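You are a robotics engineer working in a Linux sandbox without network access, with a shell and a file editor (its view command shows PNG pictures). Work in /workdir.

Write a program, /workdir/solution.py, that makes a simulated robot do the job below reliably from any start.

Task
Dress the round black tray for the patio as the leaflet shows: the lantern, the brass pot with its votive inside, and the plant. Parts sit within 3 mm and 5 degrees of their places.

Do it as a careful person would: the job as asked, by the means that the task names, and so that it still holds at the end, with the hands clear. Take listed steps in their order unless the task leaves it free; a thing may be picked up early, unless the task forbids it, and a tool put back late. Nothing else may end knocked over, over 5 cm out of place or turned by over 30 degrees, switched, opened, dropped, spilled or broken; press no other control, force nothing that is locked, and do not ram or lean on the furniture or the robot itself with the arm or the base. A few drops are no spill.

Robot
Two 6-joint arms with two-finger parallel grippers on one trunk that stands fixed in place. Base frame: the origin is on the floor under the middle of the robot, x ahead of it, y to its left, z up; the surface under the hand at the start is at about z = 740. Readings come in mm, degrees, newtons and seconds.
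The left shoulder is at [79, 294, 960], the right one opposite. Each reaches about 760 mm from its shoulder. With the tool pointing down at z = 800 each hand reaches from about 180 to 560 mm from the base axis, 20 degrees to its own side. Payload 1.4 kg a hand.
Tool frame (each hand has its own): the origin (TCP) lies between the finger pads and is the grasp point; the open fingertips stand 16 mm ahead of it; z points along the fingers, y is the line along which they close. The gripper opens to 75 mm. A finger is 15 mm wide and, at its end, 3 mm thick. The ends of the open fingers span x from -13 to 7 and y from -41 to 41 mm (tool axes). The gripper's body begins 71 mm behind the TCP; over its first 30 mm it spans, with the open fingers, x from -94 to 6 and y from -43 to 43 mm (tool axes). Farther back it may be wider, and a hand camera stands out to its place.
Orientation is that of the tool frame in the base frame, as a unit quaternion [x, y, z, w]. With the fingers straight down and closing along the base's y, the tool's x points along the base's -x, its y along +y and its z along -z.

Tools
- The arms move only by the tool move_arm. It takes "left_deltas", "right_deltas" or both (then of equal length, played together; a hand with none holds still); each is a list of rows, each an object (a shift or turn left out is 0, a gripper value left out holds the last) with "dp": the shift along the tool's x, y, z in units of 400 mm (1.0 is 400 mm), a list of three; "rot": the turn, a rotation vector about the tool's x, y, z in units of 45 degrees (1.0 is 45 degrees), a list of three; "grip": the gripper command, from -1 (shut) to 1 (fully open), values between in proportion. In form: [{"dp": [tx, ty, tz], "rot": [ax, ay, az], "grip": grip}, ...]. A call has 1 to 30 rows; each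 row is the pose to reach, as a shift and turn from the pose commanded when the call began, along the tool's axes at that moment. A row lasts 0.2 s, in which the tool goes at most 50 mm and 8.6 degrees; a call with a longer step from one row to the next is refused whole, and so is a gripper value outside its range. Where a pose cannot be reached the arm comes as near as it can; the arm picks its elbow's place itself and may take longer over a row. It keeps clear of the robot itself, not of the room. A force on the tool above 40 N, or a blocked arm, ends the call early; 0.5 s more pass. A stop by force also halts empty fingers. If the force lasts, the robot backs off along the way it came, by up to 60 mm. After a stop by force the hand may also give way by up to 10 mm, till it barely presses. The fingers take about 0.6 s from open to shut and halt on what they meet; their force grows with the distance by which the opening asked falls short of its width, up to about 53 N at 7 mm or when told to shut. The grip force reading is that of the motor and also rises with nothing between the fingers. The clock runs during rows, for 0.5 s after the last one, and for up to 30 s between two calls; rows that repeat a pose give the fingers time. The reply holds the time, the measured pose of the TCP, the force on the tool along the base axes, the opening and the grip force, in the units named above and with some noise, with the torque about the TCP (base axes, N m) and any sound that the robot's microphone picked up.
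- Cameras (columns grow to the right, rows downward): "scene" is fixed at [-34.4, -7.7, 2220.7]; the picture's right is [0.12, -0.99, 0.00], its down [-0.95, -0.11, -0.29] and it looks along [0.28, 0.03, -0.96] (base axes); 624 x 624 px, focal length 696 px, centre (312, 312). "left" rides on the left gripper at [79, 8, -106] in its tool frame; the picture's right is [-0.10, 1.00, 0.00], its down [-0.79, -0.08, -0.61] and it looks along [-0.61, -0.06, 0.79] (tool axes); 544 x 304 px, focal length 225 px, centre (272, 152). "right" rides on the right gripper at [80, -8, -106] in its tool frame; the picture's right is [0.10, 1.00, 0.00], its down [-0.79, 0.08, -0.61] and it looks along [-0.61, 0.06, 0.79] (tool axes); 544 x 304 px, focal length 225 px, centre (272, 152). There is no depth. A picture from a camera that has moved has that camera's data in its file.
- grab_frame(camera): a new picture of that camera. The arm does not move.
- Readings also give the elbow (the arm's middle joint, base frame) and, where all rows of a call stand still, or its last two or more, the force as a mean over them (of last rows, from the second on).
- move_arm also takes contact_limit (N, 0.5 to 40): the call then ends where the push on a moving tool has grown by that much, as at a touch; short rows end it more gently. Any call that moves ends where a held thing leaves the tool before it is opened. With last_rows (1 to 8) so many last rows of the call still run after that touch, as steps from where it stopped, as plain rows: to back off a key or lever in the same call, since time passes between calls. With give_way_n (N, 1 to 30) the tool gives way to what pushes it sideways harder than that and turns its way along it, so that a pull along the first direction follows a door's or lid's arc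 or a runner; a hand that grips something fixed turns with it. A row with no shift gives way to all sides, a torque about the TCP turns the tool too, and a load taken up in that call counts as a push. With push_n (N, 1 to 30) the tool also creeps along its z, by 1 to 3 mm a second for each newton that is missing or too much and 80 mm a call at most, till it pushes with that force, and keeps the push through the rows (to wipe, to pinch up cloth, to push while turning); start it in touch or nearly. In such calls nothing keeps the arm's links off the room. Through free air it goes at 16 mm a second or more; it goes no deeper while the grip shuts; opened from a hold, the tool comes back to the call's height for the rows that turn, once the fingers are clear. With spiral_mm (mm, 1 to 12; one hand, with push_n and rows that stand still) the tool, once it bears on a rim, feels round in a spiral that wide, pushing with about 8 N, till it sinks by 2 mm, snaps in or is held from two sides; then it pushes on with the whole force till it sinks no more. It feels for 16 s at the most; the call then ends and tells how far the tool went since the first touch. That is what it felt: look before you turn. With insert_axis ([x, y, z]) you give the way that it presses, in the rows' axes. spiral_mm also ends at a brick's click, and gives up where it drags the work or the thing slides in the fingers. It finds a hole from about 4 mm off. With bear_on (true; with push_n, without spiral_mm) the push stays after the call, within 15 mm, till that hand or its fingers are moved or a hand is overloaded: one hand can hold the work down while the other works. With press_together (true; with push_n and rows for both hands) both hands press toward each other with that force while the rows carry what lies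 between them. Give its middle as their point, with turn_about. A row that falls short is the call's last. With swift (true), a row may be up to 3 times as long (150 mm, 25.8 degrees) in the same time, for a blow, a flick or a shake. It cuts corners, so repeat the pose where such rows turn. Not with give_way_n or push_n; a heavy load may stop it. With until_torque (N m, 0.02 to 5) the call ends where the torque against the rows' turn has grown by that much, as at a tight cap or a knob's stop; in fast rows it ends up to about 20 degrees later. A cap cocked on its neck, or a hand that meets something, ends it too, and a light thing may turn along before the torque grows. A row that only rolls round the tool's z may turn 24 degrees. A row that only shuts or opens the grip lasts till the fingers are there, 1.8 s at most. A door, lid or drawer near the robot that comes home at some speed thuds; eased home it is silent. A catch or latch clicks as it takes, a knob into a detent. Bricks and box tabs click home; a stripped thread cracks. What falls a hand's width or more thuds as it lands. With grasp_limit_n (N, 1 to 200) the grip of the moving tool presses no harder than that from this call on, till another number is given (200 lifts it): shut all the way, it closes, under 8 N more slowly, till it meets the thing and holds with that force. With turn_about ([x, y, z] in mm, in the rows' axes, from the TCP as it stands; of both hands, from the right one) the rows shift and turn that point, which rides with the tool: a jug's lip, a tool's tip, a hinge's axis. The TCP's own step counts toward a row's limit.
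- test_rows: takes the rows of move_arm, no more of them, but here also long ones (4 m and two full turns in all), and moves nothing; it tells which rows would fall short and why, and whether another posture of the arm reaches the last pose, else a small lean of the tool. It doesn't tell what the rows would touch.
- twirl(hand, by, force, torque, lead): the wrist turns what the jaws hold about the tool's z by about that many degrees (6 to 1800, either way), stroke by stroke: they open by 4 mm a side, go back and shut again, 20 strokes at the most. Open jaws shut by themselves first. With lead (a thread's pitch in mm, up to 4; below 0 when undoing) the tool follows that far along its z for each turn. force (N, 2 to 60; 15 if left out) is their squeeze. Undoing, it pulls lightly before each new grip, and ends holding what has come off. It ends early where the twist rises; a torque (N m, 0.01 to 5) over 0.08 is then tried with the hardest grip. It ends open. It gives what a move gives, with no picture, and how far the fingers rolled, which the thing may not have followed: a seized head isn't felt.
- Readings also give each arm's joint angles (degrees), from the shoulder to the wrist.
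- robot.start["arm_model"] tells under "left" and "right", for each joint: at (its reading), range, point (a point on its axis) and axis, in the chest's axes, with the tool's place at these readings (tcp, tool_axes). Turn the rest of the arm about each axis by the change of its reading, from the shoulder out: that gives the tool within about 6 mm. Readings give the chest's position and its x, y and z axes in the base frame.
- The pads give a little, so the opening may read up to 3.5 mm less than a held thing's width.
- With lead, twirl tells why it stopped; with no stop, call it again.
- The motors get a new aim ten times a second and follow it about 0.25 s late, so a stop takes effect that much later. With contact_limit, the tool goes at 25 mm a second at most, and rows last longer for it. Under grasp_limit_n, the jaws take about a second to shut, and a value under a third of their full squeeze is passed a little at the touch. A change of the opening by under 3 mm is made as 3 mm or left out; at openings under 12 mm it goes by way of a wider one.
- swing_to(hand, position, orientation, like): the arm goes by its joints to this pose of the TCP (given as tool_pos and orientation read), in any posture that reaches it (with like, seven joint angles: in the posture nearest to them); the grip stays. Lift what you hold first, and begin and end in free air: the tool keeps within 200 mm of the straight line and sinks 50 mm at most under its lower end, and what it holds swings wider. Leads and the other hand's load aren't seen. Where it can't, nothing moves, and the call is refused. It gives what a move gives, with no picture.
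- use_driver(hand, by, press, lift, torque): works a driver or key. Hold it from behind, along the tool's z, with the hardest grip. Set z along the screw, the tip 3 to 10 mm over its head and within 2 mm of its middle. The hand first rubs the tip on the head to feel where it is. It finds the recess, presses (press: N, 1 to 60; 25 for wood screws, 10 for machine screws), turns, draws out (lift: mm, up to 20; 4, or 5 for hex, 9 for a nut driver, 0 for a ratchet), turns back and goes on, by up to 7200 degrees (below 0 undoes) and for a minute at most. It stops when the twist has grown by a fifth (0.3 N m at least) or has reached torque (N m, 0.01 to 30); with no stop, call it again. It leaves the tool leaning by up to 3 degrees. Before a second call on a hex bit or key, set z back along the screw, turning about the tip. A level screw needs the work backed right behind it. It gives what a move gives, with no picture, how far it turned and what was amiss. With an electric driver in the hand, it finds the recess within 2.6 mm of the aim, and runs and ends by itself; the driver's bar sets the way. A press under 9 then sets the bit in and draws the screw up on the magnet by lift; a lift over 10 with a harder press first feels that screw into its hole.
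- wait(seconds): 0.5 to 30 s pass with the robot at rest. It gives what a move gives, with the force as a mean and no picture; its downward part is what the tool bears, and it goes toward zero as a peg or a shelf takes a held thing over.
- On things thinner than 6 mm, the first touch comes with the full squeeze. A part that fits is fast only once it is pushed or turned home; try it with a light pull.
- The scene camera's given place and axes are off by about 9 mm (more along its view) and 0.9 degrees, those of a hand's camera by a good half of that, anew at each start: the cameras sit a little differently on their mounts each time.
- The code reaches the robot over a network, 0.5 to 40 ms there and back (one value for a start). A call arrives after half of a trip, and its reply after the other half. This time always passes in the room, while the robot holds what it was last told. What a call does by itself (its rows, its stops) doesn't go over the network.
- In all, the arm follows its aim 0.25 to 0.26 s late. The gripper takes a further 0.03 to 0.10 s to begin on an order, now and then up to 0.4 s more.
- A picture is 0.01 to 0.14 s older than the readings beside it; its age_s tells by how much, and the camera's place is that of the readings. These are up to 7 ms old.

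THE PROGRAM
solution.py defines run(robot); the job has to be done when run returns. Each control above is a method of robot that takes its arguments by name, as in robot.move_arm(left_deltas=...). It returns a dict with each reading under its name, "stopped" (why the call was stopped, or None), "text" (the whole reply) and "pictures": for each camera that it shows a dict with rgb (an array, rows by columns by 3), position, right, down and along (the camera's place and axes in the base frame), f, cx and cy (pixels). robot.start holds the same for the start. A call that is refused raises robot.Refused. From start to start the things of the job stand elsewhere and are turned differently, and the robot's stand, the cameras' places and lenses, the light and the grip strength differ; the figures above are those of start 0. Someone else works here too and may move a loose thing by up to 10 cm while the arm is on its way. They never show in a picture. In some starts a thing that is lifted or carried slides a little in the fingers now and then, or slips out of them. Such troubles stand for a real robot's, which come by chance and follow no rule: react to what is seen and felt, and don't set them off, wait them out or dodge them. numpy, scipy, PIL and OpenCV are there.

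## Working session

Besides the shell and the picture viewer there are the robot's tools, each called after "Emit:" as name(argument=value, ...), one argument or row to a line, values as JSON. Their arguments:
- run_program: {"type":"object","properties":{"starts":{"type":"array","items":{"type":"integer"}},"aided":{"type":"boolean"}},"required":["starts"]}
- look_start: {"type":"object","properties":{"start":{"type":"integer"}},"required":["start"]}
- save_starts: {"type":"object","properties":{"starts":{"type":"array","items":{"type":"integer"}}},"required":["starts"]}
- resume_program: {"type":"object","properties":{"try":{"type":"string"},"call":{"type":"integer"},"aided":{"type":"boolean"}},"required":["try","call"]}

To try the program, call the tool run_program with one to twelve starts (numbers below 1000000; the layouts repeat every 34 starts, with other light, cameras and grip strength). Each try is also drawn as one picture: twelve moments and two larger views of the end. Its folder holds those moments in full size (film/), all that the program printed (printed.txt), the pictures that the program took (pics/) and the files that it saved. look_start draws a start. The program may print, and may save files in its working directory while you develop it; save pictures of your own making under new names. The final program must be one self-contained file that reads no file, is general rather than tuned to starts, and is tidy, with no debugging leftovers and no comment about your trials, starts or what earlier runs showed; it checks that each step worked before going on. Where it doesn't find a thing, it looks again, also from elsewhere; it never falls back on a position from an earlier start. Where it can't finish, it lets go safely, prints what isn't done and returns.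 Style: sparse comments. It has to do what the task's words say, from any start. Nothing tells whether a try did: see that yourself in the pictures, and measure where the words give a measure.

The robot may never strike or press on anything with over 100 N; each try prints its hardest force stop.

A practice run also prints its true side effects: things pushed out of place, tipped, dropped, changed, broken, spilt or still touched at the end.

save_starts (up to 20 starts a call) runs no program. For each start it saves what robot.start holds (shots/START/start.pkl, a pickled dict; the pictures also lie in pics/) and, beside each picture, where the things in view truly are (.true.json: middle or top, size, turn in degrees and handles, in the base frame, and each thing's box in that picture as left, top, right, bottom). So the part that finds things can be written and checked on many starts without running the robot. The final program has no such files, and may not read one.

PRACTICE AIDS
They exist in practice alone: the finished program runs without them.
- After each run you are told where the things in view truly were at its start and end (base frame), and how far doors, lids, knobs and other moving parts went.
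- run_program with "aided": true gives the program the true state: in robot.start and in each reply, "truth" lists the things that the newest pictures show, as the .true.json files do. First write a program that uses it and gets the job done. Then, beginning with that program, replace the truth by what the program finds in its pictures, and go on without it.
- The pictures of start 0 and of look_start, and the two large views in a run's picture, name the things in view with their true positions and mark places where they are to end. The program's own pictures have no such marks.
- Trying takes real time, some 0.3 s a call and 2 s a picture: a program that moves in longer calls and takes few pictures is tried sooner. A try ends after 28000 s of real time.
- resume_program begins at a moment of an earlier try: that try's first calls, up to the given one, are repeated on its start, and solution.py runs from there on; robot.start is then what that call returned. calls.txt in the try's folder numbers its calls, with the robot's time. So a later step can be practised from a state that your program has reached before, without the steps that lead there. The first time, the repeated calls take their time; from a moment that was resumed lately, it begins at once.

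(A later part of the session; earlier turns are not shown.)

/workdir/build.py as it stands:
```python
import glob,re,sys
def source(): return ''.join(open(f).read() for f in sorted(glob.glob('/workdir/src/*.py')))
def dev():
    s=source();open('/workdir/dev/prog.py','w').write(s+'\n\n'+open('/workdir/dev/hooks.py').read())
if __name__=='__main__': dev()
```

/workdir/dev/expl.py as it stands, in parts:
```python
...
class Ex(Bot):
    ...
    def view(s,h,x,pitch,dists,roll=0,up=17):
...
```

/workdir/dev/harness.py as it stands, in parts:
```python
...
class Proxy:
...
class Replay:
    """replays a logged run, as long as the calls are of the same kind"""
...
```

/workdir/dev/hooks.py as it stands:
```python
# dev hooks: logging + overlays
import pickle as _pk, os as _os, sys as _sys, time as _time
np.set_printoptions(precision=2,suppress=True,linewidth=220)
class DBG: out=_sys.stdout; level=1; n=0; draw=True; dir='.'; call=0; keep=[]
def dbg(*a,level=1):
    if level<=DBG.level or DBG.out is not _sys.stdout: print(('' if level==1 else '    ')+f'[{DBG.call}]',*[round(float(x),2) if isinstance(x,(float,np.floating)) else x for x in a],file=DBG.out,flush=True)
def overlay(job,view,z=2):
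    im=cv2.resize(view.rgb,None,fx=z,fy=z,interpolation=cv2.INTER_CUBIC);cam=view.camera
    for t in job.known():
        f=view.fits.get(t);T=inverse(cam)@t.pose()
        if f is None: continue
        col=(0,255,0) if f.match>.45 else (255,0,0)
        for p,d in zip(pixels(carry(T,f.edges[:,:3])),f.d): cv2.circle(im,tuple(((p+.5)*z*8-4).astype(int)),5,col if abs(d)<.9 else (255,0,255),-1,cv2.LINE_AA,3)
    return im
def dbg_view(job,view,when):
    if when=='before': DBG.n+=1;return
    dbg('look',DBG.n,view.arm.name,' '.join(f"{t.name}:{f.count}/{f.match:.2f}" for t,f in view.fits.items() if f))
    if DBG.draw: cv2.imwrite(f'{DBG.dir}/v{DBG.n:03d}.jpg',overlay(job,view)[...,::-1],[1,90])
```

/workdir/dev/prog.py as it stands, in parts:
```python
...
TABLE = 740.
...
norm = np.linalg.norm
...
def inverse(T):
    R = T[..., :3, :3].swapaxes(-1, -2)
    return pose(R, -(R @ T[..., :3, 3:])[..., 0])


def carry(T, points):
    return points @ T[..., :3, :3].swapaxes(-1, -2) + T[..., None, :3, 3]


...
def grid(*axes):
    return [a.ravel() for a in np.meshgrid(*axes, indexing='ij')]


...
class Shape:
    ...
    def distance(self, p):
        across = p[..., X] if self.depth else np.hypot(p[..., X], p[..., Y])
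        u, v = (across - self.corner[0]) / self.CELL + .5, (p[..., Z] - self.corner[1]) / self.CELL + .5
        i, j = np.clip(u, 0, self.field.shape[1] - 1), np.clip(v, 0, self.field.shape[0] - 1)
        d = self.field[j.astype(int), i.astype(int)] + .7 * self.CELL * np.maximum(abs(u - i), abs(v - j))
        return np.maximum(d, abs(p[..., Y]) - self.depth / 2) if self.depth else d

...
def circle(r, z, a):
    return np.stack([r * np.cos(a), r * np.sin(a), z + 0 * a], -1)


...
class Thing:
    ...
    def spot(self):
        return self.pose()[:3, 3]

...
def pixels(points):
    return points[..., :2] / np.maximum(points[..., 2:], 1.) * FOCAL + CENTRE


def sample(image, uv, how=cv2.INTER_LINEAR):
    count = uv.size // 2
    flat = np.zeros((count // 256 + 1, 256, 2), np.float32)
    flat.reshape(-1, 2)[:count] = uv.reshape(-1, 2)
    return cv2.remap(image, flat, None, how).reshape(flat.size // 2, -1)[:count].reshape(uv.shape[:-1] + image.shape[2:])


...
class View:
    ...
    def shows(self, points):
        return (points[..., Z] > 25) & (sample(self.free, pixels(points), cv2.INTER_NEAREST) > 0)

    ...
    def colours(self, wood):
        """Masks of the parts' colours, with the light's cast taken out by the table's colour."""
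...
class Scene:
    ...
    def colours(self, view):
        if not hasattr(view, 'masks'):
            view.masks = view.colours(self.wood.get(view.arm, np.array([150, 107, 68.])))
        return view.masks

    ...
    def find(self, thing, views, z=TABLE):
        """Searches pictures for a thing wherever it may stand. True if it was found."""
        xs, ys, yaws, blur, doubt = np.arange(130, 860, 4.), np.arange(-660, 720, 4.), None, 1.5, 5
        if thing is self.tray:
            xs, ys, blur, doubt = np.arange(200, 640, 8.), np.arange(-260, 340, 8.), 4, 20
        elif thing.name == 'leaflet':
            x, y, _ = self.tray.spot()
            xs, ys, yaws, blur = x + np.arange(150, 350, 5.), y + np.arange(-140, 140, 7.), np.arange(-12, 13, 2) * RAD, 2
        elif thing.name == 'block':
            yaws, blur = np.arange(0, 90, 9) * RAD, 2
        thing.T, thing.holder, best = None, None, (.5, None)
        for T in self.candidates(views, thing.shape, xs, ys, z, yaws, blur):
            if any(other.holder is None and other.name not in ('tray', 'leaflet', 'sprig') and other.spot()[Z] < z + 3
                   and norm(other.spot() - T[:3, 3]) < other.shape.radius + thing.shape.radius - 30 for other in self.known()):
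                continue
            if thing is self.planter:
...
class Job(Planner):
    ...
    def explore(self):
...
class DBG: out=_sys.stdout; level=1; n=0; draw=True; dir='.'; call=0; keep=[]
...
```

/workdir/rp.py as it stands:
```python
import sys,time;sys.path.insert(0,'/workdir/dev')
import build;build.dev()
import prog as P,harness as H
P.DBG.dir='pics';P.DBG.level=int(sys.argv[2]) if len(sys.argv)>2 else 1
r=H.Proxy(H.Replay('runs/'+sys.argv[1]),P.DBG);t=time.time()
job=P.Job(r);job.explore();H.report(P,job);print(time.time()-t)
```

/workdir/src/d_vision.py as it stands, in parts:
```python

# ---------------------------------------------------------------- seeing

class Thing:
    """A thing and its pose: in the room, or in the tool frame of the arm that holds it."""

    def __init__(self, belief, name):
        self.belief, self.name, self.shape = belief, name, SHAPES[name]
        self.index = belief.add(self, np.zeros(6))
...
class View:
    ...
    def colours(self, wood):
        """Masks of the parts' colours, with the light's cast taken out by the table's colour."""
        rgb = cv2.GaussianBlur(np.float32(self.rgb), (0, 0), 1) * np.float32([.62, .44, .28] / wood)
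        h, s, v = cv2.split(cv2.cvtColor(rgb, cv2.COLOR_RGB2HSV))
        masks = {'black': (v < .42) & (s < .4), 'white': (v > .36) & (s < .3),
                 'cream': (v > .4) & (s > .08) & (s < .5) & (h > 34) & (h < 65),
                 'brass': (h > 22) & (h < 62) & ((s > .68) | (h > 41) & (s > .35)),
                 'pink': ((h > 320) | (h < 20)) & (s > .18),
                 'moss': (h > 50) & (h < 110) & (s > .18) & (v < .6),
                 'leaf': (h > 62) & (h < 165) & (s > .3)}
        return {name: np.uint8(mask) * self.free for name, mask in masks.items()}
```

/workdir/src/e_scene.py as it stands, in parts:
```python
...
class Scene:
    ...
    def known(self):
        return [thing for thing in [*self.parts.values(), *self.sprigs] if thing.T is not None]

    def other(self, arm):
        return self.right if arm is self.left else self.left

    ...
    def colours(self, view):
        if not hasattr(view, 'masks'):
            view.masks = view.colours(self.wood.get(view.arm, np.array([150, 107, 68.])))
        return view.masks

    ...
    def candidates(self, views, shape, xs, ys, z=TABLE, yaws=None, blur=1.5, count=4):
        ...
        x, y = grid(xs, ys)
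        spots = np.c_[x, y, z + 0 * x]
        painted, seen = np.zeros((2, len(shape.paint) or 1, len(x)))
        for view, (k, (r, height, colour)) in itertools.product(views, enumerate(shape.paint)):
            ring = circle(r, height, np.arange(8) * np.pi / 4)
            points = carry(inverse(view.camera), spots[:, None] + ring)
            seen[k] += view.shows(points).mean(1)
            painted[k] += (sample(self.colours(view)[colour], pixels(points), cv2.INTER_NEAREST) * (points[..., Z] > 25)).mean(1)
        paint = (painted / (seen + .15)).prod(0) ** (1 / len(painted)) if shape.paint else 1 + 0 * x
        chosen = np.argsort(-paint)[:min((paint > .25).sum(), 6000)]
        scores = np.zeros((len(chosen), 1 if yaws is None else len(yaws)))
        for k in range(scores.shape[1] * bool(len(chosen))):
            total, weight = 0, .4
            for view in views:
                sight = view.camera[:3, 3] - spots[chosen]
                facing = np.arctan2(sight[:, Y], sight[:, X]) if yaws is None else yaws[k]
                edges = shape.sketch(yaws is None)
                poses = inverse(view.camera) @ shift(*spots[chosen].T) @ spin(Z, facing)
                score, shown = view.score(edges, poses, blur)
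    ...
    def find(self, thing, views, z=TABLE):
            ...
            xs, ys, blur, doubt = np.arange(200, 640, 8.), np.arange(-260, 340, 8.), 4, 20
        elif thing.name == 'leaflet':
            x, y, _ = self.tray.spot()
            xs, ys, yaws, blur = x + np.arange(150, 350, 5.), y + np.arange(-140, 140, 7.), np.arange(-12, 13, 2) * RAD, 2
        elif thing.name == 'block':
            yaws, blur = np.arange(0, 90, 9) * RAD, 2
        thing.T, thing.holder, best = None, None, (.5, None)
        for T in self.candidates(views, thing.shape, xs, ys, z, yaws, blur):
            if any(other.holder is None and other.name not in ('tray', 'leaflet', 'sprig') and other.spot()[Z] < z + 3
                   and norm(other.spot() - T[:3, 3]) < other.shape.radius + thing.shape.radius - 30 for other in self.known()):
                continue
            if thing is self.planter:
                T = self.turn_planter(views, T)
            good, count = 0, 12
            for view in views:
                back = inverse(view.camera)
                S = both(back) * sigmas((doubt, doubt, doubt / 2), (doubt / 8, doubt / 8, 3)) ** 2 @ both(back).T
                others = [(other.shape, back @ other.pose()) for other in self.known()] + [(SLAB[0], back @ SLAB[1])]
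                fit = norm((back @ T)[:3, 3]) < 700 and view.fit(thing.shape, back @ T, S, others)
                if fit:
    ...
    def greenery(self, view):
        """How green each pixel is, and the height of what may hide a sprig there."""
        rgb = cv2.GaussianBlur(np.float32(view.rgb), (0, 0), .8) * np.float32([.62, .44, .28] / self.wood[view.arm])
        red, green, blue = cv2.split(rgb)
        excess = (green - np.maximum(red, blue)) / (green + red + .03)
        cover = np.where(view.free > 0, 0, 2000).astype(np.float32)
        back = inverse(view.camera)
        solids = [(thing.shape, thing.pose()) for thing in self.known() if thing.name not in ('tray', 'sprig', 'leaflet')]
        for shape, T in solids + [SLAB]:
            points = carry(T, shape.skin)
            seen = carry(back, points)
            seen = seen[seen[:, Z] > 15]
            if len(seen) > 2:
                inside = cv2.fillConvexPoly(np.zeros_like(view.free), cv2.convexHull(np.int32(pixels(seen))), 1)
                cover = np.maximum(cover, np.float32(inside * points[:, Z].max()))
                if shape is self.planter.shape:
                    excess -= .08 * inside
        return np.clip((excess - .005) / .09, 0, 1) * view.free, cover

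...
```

View /workdir/pics/a.png

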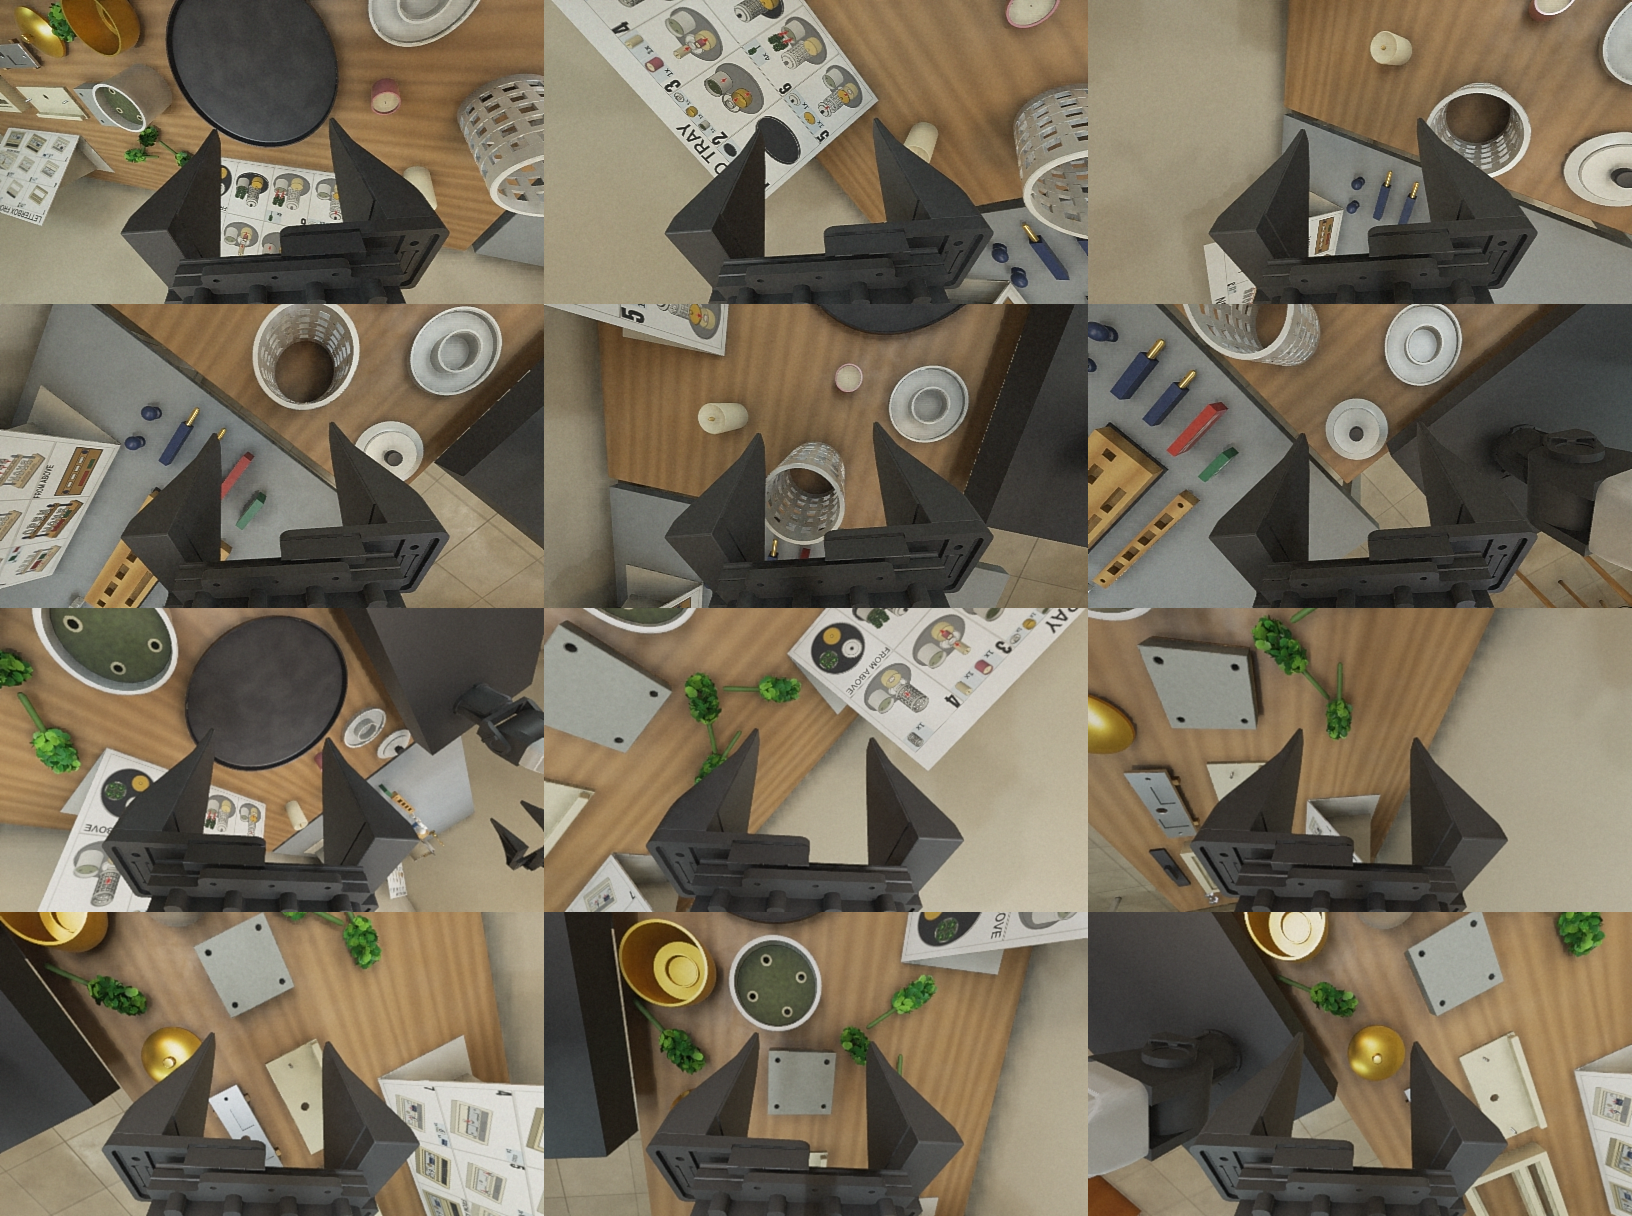

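```bash
cd /workdir && python rp.py 010_start0 2 2>&1 | grep -E "cand|try|find" | cut -c1-200 | head -70; python - <<'E'
import json,glob,collections
c=collections.Counter()
for f in glob.glob('shots/*/pics/*.true.json')+glob.glob('runs/010*/pics/*.true.json'):
    for t in json.load(open(f))['things']: c[t['name']]+=1
print(c)
E
```

```text
    [4]   cand [352.  60. 740.] 0.41 0.86
    [4]   cand [368.  44. 740.] 0.24 0.87
    [4]   cand [376.  68. 740.] 0.19 0.87
    [4]   cand [328.  60. 740.] 0.15 0.85
    [4]   try tray [352.  60. 740.] 0.93 198
    [4]   try tray [368.  44. 740.] 0.93 197
    [4]   try tray [376.  68. 740.] 0.93 203
    [4]   try tray [328.  60. 740.] 0.94 195
[4] find tray [356.23  44.32 740.  ] 0.93
    [38]   cand [581.73  59.38 740.  ] 0.74 1.0
    [38]   cand [601.73  52.38 740.  ] 0.46 1.0
    [38]   cand [621.73  66.38 740.  ] 0.37 1.0
    [38]   cand [681.73  73.38 740.  ] 0.36 1.0
    [38]   try leaflet [581.73  59.38 740.  ] 0.95 273
    [38]   try leaflet [601.73  52.38 740.  ] 0.9 272
    [38]   try leaflet [621.73  66.38 740.  ] 0.73 266
    [38]   try leaflet [681.73  73.38 740.  ] 0.58 242
[38] find leaflet [583.52  59.84 740.01] 0.95
    [38]   cand [ 370. -212.  740.] 0.7 0.89
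    [38]   cand [ 594. -116.  740.] 0.13 0.73
    [38]   cand [602.  -4. 740.] 0.06 0.64
    [38]   cand [638. -20. 740.] 0.05 0.55
    [38]   try planter [ 370. -212.  740.] 0.89 646
    [38]   try planter [ 594. -116.  740.] 0.19 352
    [38]   try planter [602.  -4. 740.] 0.28 152
    [38]   try planter [638. -20. 740.] 0.27 63
[38] find planter [ 370.09 -211.36  740.02] 0.89
    [38]   cand [630. -92. 740.] 0.18 0.9
    [38]   cand [714. 204. 740.] 0.16 0.83
    [38]   cand [638. 216. 740.] 0.16 0.71
    [38]   cand [ 650. -100.  740.] 0.15 0.93
    [38]   try sleeve [630. -92. 740.] 0.25 251
    [38]   try sleeve [714. 204. 740.] 0.0 12
    [38]   try sleeve [638. 216. 740.] 0.35 181
    [38]   try sleeve [ 650. -100.  740.] 0.27 129
[38] find sleeve False 0.5
    [38]   cand [ 226. -192.  740.] 0.39 0.75
    [38]   cand [ 250. -428.  740.] 0.08 0.53
    [38]   cand [ 230. -432.  740.] 0.08 0.48
    [38]   cand [ 218. -144.  740.] 0.07 0.67
    [38]   try pot [ 226. -192.  740.] 0.86 414
    [38]   try pot [ 250. -428.  740.] 0.17 317
    [38]   try pot [ 230. -432.  740.] 0.15 326
    [38]   try pot [ 218. -144.  740.] 0.17 264
[38] find pot [ 226.54 -193.07  740.01] 0.86
    [38]   cand [242. 296. 740.] 0.46 0.88
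    [38]   cand [ 414. -364.  740.] 0.1 0.81
    [38]   cand [702. 204. 740.] 0.09 0.78
    [38]   cand [794. -60. 740.] 0.08 0.87
    [38]   try lantern base [242. 296. 740.] 0.92 706
    [38]   try lantern base [ 414. -364.  740.] 0.15 848
    [38]   try lantern base [702. 204. 740.] 0.0 12
    [38]   try lantern base [794. -60. 740.] 0.0 12
[38] find lantern base [240.69 295.46 740.01] 0.92
    [38]   cand [206. 464. 740.] 0.42 0.71
    [38]   cand [234. 292. 740.] 0.16 0.51
    [38]   cand [630. -84. 740.] 0.14 0.53
    [38]   cand [ 626. -104.  740.] 0.11 0.61
    [38]   try lantern lid [206. 464. 740.] 0.89 257
    [38]   try lantern lid [630. -84. 740.] 0.29 56
    [38]   try lantern lid [ 626. -104.  740.] 0.33 103
[38] find lantern lid [205.69 462.32 739.99] 0.89
    [38]   cand [ 242. -432.  740.] 0.57 0.91
    [38]   cand [ 226. -192.  740.] 0.21 0.7
    [38]   cand [ 210. -176.  740.] 0.18 0.7
    [38]   cand [ 206. -196.  740.] 0.14 0.67
    [38]   try pot lid [ 242. -432.  740.] 0.87 143
[38] find pot lid [ 240.87 -431.86  739.99] 0.87
    [38]   cand [562. 368. 740.] 0.63 0.8
    [38]   cand [ 394. -540.  740.] 0.25 0.86
Counter({'boxwood sprig': 480, 'round tray': 120, 'lantern base': 120, 'battery candle': 120, 'lattice sleeve': 120, 'lantern lid': 120, 'brass pot': 120, 'scented votive': 120, 'pot lid': 120, 'round planter': 120, 'sprig block': 93, 'face panel': 84, 'panel rest': 81, 'tray leaflet': 24, 'letterbox hatch': 21, 'time plate': 12, 'day plate': 3})
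```

```bash
cd /workdir && cat > t15.py <<'E'
import sys,time;sys.path.insert(0,'/workdir/dev')
import build;build.dev()
import prog as P,harness as H,numpy as np,cv2
P.DBG.draw=False;P.DBG.level=0
views=[]
for run in sys.argv[1:]:
    r=H.Proxy(H.Replay('runs/'+run),P.DBG);job=P.Job(r)
    look=job.look
    job.look=lambda *a:(views.append(look(*a)),views[-1])[1]
    f=job.find;job.find=lambda t,v,*a:f(t,v,*a) if t is job.tray else 0;job.find_sprigs=lambda *a:0
    n=len(views);job.explore();print(job.wood.values())
    for v in views[n:]: job.colours(v)
out=[]
col={'black':(0,0,255),'white':(255,255,255),'cream':(255,255,150),'brass':(255,140,0),'pink':(255,0,255),'moss':(0,100,100),'leaf':(0,255,0)}
for v in [views[k+16*j] for j in range(len(sys.argv)-1) for k in (6,14)]:
    im=np.zeros_like(v.rgb)
    for n,c in col.items(): im[v.masks[n]>0]=c
    out.append(np.vstack([v.rgb,im]))
cv2.imwrite('pics/a.png',np.vstack([np.hstack(out[::2]),np.hstack(out[1::2])])[...,::-1])
E
python t15.py 010_start0 010_start13 010_start19;python rp.py 010_start0 2 2>&1 | grep -E "cand|try|find" | cut -c1-200 | tail -22
```

```text
dict_values([array([135., 110.,  79.]), array([147. , 114.5,  79. ])])
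dict_values([array([146., 115.,  80.]), array([117.,  90.,  60.])])
dict_values([array([115.,  92.,  65.]), array([126., 100.,  69.])])
    [38]   cand [562. 368. 740.] 0.63 0.8
    [38]   cand [ 394. -540.  740.] 0.25 0.86
    [38]   cand [ 418. -540.  740.] 0.19 0.92
    [38]   cand [ 382. -332.  740.] 0.17 0.84
    [38]   try candle [562. 368. 740.] 0.9 122
    [38]   try candle [ 394. -540.  740.] 0.22 116
    [38]   try candle [ 418. -540.  740.] 0.15 108
    [38]   try candle [ 382. -332.  740.] 0.18 195
[38] find candle [559.97 368.15 739.99] 0.9
    [38]   cand [818. -64. 740.] -0.0 0.26
    [38]   try votive [818. -64. 740.] 0.0 12
[38] find votive False 0.5
    [38]   cand [ 410. -360.  740.] 0.75 0.9
    [38]   cand [ 430. -364.  740.] 0.31 0.83
    [38]   cand [ 390. -364.  740.] 0.31 0.78
    [38]   cand [ 414. -380.  740.] 0.31 0.82
    [38]   try block [ 410. -360.  740.] 0.77 591
    [38]   try block [ 430. -364.  740.] 0.77 593
    [38]   try block [ 390. -364.  740.] 0.38 564
    [38]   try block [ 414. -380.  740.] 0.76 590
[38] find block [ 412.19 -361.02  739.92] 0.77
[38] REP candle [558.94 369.63 784.99] err [ 2.94  0.63 -0.01] tilt 0.03 0 yaw 0.63 -37.0
```

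View /workdir/pics/a.png

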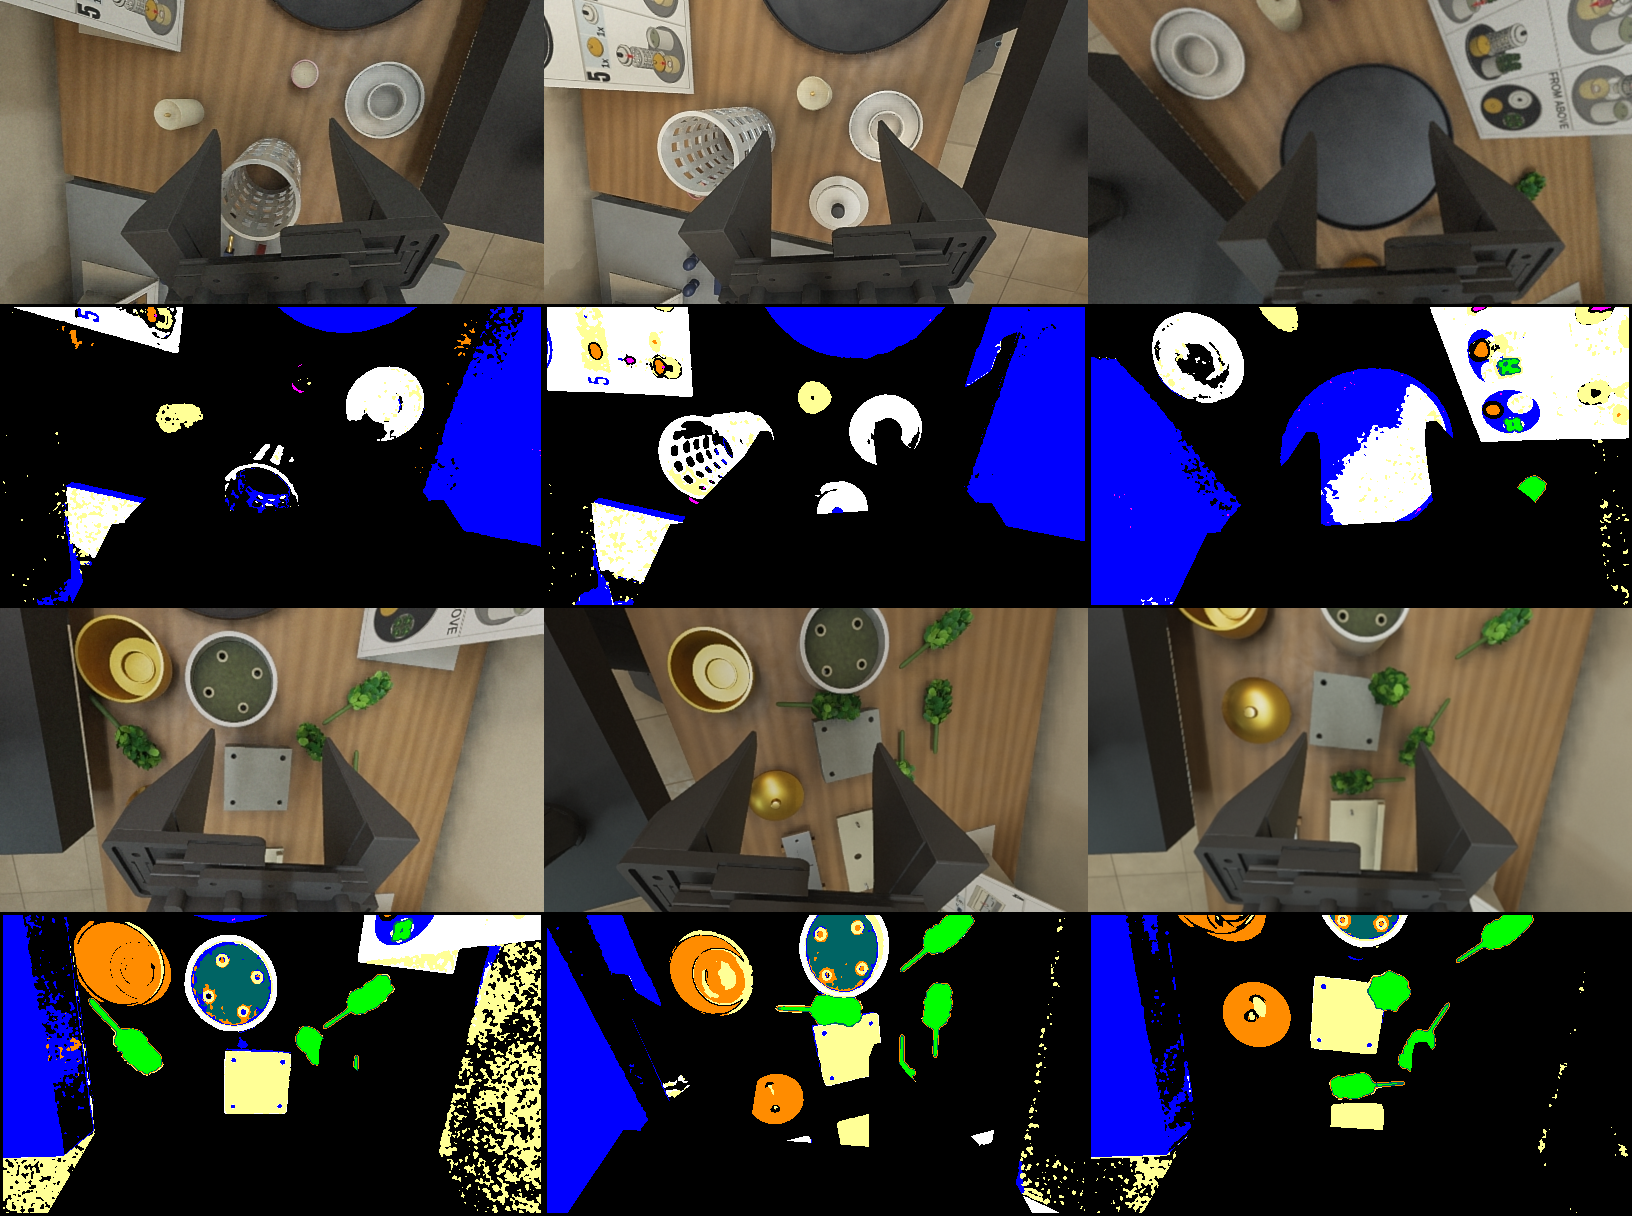

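```bash
cd /workdir && cat > t16.py <<'E'
import sys,time;sys.path.insert(0,'/workdir/dev')
import build;build.dev()
import prog as P,harness as H,numpy as np,cv2
from prog import *
P.DBG.draw=False;P.DBG.level=0
for run in sys.argv[1:]:
    views=[]
    r=H.Proxy(H.Replay('runs/'+run),P.DBG);job=P.Job(r)
    look=job.look
    job.look=lambda *a:(views.append(look(*a)),views[-1])[1]
    f=job.find;job.find=lambda t,v,*a:f(t,v,*a) if t is job.tray else 0;job.find_sprigs=lambda *a:0
    job.explore();print(run,job.wood.values())
    tr={t['name']:t for t in r.seen};off=job.tray.spot()-tr['round tray']['centre']+[0,0,10]
    for name,rad,z in(('round tray',185,0),('round tray',230,0),('round tray',100,6),('lantern base',42,8),('lattice sleeve',51,149.5),('battery candle',12,79),('scented votive',8,38),('scented votive',19,43),('sprig block',25,40),('pot lid',35,18),('round planter',12,78)):
        if name not in tr: continue
        o=''
        for v in views:
            p=carry(inverse(v.camera),np.r_[tr[name]['centre'][:2],740]+off+circle(rad,z,np.arange(0,6.28,.1)))
            k=v.shows(p)
            if k.mean()>.6 and p[:,2].mean()<450: o+=v.arm.name[0]+str(np.median(sample(v.rgb,pixels(p))[k],0).astype(int))
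        print(name,rad,o[:150])
E
python t16.py 010_start0 010_start13 010_start19
```

```text
010_start0 dict_values([array([135., 110.,  79.]), array([147. , 114.5,  79. ])])
round tray 185 l[130 105  75]l[112  93  71]l[138 113  81]r[156 123  87]r[125 102  73]r[150 117  82]
round tray 230 l[125 101  69]r[139 110  80]r[127 104  75]
round tray 100 l[67 68 66]l[63 62 62]l[77 79 77]r[72 67 65]r[68 64 63]r[69 65 62]
lantern base 42 l[181 182 174]l[164 164 154]l[187 190 184]r[179 176 168]
lattice sleeve 51 l[203 199 184]r[203 197 187]
battery candle 12 l[191 183 150]l[177 170 141]
scented votive 8 l[183 167 129]l[188 184 157]l[176 170 144]
scented votive 19 l[166 121 103]l[151 132 118]
sprig block 25 r[162 166 157]r[158 160 150]r[144 146 137]r[167 169 159]r[134 133 122]r[165 168 159]
pot lid 35 r[150 116  38]
round planter 12 r[82 89 63]r[76 82 59]r[85 89 63]
010_start13 dict_values([array([146., 115.,  80.]), array([117.,  90.,  60.])])
round tray 185 l[145 116  83]l[138 111  79]l[141 112  79]r[118  91  61]r[110  84  55]r[122  93  62]
round tray 230 l[151 119  79]l[155 122  83]l[146 112  75]r[135 102  67]r[118  91  60]
round tray 100 l[68 66 64]l[69 68 66]l[64 62 59]r[55 51 48]r[54 50 46]r[53 49 46]
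lantern base 42 l[170 158 139]l[170 162 143]l[180 176 163]l[179 179 170]l[190 184 167]l[199 197 184]r[152 145 131]
lattice sleeve 51 l[155 148 136]l[182 178 166]
battery candle 12 l[201 184 144]l[222 208 167]l[190 180 146]l[196 186 150]r[179 169 137]
scented votive 8 l[137 101  73]l[192 173 139]l[162 162 150]
scented votive 19 l[143 108  71]l[117  85  71]l[144  94  87]l[158 149 137]
sprig block 25 l[161 165 150]r[124 126 115]r[124 124 112]r[118 119 107]r[122 122 111]r[111 111  98]r[128 129 117]
pot lid 35 r[123  93  31]r[123  91  26]r[117  88  28]r[122  91  29]
round planter 12 l[94 99 71]r[61 63 42]r[68 71 48]r[69 72 49]
010_start19 dict_values([array([115.,  92.,  65.]), array([126., 100.,  69.])])
round tray 185 l[114  90  61]l[113  91  66]l[118  95  65]r[113  94  65]r[136 109  78]
round tray 230 l[123  96  67]r[131 103  68]
round tray 100 l[52 51 50]l[76 80 81]l[54 53 51]l[73 76 79]l[55 57 57]l[71 73 75]r[59 56 54]r[64 62 60]
lantern base 42 l[150 146 135]l[166 163 153]l[166 163 153]l[165 161 150]
lattice sleeve 51 
battery candle 12 l[161 149 112]l[168 160 132]l[171 162 132]l[174 167 138]
scented votive 8 l[155 141 120]l[168 160 136]l[157 146 119]l[176 168 142]
scented votive 19 l[133 103  73]l[133 106  99]l[127  97  87]l[150 112 100]
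sprig block 25 r[142 146 135]r[131 134 122]
pot lid 35 l[114  88  31]r[157 119  38]r[124  96  32]r[136 104  34]
round planter 12 l[77 82 58]r[62 65 45]r[76 80 55]
```

```bash
cd /workdir && python - <<'E'
s=open('src/d_vision.py').read()
a=s.index("        rgb = cv2.GaussianBlur(np.float32(self.rgb), (0, 0), 1)");b=s.index("        return {name: np.uint8(mask)")
s=s[:a]+'''        h, s, v = cv2.split(cv2.cvtColor(cv2.GaussianBlur(np.float32(self.rgb), (0, 0), .8) * np.float32(WOOD / wood), cv2.COLOR_RGB2HSV))
        masks = {'black': (v < .42) & (s < .3), 'white': (v > .38) & (s < .22),
                 'cream': (v > .42) & (s > .09) & (s < .36) & (h > 36) & (h < 70),
                 'brass': (h > 24) & (h < 62) & ((s > .62) | (h > 43) & (s > .35)),
                 'pink': ((h > 320) | (h < 24)) & (s > .14),
                 'moss': (h > 54) & (h < 115) & (s > .15) & (v < .55)}
'''+s[b:]
s=s.replace("\n\n# ---------------------------------------------------------------- seeing\n","\n\n# ---------------------------------------------------------------- seeing\n\nWOOD = np.array([.56, .44, .31])\n\n")
open('src/d_vision.py','w').write(s)
s=open('src/e_scene.py').read()
s=s.replace("np.array([150, 107, 68.])","235 * WOOD").replace("np.float32([.62, .44, .28] / self.wood[view.arm])","np.float32(WOOD / self.wood[view.arm])")
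s=s.replace("""        paint = (painted / (seen + .15)).prod(0) ** (1 / len(painted)) if shape.paint else 1 + 0 * x
        chosen = np.argsort(-paint)[:min((paint > .25).sum(), 6000)]
""","""        paint = (painted / (seen + .15) + .05).prod(0) ** (1 / len(painted)) if shape.paint else 1 + 0 * x
        for thing in self.known():
            if thing.name not in ('tray', 'sprig') and not thing.holder and z == TABLE:
                paint *= thing.shape.distance(carry(inverse(thing.T), spots + [0, 0, 2])) > shape.radius - 25
        chosen = np.argsort(-paint)[:min((paint > .25).sum(), 16000)]
""")
s=s.replace("""            if any(other.holder is None and other.name not in ('tray', 'leaflet', 'sprig') and other.spot()[Z] < z + 3
                   and norm(other.spot() - T[:3, 3]) < other.shape.radius + thing.shape.radius - 30 for other in self.known()):
                continue
""","")
s=s.replace("(green - np.maximum(red, blue)) / (green + red + .03)","(green - np.maximum(red, blue)) / (green + red + .03)").replace("np.clip((excess - .005) / .09, 0, 1)","np.clip((excess - .03) / .09, 0, 1)")
open('src/e_scene.py','w').write(s)
E
for r in 0 13 19; do python rp.py 010_start$r 2>&1 | grep -E "find|sprig|unknown|^[0-9]" | cut -c1-150; done
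```

```text
[4] find tray [356.23  44.32 740.  ] 0.93
[38] find leaflet [583.52  59.84 740.01] 0.95
[38] find planter [ 370.09 -211.36  740.02] 0.89
[38] find sleeve [399.41 441.67 739.99] 0.95
[38] find pot [ 226.21 -193.15  740.01] 0.85
[38] find lantern base [240.5  295.64 740.05] 0.92
[38] find lantern lid [205.48 462.48 740.  ] 0.89
[38] find pot lid [ 240.69 -432.07  739.99] 0.85
[38] find candle [559.19 368.64 740.  ] 0.9
[38] find votive [370.87 277.58 740.  ] 0.67
[38] find block [ 411.8  -360.93  739.92] 0.76
[38] sprig [ 206.51 -294.01  761.27] [ 0.63 -0.78  0.03] 0.98
[38] sprig [ 527.52 -313.77  761.35] [-0.69  0.72 -0.  ] 1.07
[38] sprig [ 578.05 -220.76  762.1 ] [ 0.8   0.6  -0.02] 1.03
[38] sprig [ 596.95 -379.99  761.3 ] [ 0.07 -1.    0.  ] 0.97
[38] REP sprig [ 206.01 -292.98  764.42] err [ 3.01 -0.98  2.42] tilt 87.32 90 yaw -51.56 39.0
[38] REP sprig [ 529.83 -316.13  764.19] err [ 1.83 -1.13  1.19] tilt 89.53 90 yaw 134.22 -135.0
[38] REP sprig [ 577.39 -223.17  761.19] err [ 3.39 -2.17 -0.81] tilt 91.7 90 yaw 35.64 127.0
[38] REP sprig [ 597.68 -378.36  762.13] err [ 3.68 -3.36 -0.87] tilt 89.19 90 yaw -84.41 6.0
[38] unknown []
40.653480052948
[3] find tray [394.62  82.98 740.  ] 0.93
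[36] find leaflet [664.49 136.29 740.02] 0.96
[36] find planter [ 461.86 -163.66  739.99] 0.88
[36] find sleeve [539.98 407.46 739.99] 0.95
[36] find pot [ 287.78 -159.31  739.99] 0.9
[36] find lantern base [299.24 349.94 740.  ] 0.9
[36] find lantern lid [350.59 504.09 740.01] 0.92
[36] find pot lid [ 315.14 -383.81  739.99] 0.9
[36] find candle [417.44 313.18 740.  ] 0.92
[36] find votive [610.69 512.22 740.01] 0.7
[36] find block [ 463.43 -314.    739.91] 0.71
[36] sprig [ 630.85 -172.48  764.83] [ 0.89  0.45 -0.01] 1.01
[36] sprig [ 420.8  -232.48  780.39] [ 0.92 -0.18  0.35] 0.99
[36] sprig [ 559.25 -381.25  763.38] [-0.1 -1.  -0. ] 1.03
[36] sprig [ 633.84 -300.97  762.04] [0.05 1.   0.03] 1.01
[36] REP sprig [ 629.3  -173.08  763.61] err [ 5.3  -6.08  1.61] tilt 91.03 90 yaw 27.23 118.0
[36] REP sprig [ 420.8  -232.26  784.01] err [ 4.8  -2.26  5.01] tilt 67.76 69 yaw -11.49 -107.0
[36] REP sprig [ 561.37 -378.9   764.16] err [ 3.37 -4.9   2.16] tilt 89.14 90 yaw -94.18 -3.0
[36] REP sprig [ 633.53 -302.57  765.36] err [ 3.53 -5.57  3.36] tilt 88.2 90 yaw 86.19 177.0
[36] unknown []
40.2493577003479
[3] find tray [381.07 142.51 740.  ] 0.91
[37] find leaflet [584.03 272.   740.04] 0.97
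[37] find planter [ 417.86 -104.64  740.  ] 0.85
[37] find sleeve [422.32 584.63 740.01] 0.85
[37] find pot [ 237.9  -101.63  740.01] 0.77
[37] find lantern base [234.68 405.45 740.09] 0.91
[37] find lantern lid [238.5  550.99 740.01] 0.73
[37] find pot lid [ 265.21 -254.29  739.99] 0.86
[37] find candle [370.55 404.83 739.99] 0.91
[37] find votive [450.8  408.14 740.  ] 0.64
[37] find block [ 407.49 -248.71  739.97] 0.74
[37] sprig [ 637.98 -110.91  762.24] [ 0.8  0.6 -0. ] 0.98
[37] sprig [ 447.77 -212.3   813.53] [ 0.27 -0.09  0.96] 0.94
[37] sprig [ 447.97 -365.42  761.86] [-1.   -0.06 -0.01] 0.92
[37] sprig [ 546.26 -277.54  759.77] [-0.52 -0.85  0.07] 0.9
[37] REP sprig [ 637.53 -111.59  763.52] err [13.53  9.41  1.52] tilt 88.52 90 yaw 36.46 125.0
[37] REP sprig [ 447.77 -212.3   813.53] err [ 9.77  6.7  -1.47] tilt 16.4 2 yaw -19.6 -94.0
[37] REP sprig [ 448.87 -366.    764.36] err [14.87  6.    1.36] tilt 88.42 90 yaw -176.04 -86.0
[37] REP sprig [ 547.43 -276.2   760.56] err [16.43  6.8  -2.44] tilt 86.72 90 yaw -120.42 -30.0
[37] unknown []
38.73973059654236
```

```bash
cd /workdir && sed -i 's/y + np.arange(-140, 140, 7.)/y + np.arange(-220, 220, 7.)/' src/e_scene.py && cat > t17.py <<'E'
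import sys,time;sys.path.insert(0,'/workdir/dev')
import build;build.dev()
import prog as P,harness as H,numpy as np,cv2
from prog import *
P.DBG.draw=False;P.DBG.level=0
out=[]
for run in sys.argv[1:]:
    views=[]
    r=H.Proxy(H.Replay('runs/'+run),P.DBG);job=P.Job(r)
    look=job.look
    job.look=lambda *a:(views.append(look(*a)),views[-1])[1]
    f=job.find;job.find=lambda t,v,*a:f(t,v,*a) if t is job.tray else 0;job.find_sprigs=lambda *a:0
    job.explore()
    # ortho mosaic on the table plane
    xs,ys=np.arange(950,50,-3.),np.arange(1200,-1200,-3.)
    x,y=grid(xs,ys);pts=np.c_[x,y,740+0*x];im=np.zeros((len(x),3));w=np.zeros(len(x))
    for v in views:
        p=carry(inverse(v.camera),pts);k=v.shows(p)*(1/np.linalg.norm(p,axis=1))**8
        im+=sample(v.rgb,pixels(p))*k[:,None];w+=k
    im=np.uint8(im/(w[:,None]+1e-40)).reshape(len(xs),len(ys),3).copy()
    for yy in range(-1200,1200,200): cv2.putText(im,str(yy),(int((1200-yy)/3),295),0,.35,(255,0,0));im[:,min(799,int((1200-yy)/3))]//=2
    for xx in range(200,950,200): im[int((950-xx)/3)]//=2
    out.append(im)
cv2.imwrite('pics/a.png',cv2.resize(np.vstack(out)[...,::-1],None,fx=1.5,fy=1.5))
E
python t17.py 010_start0 010_start13 010_start19
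```

```text
(no output)
```

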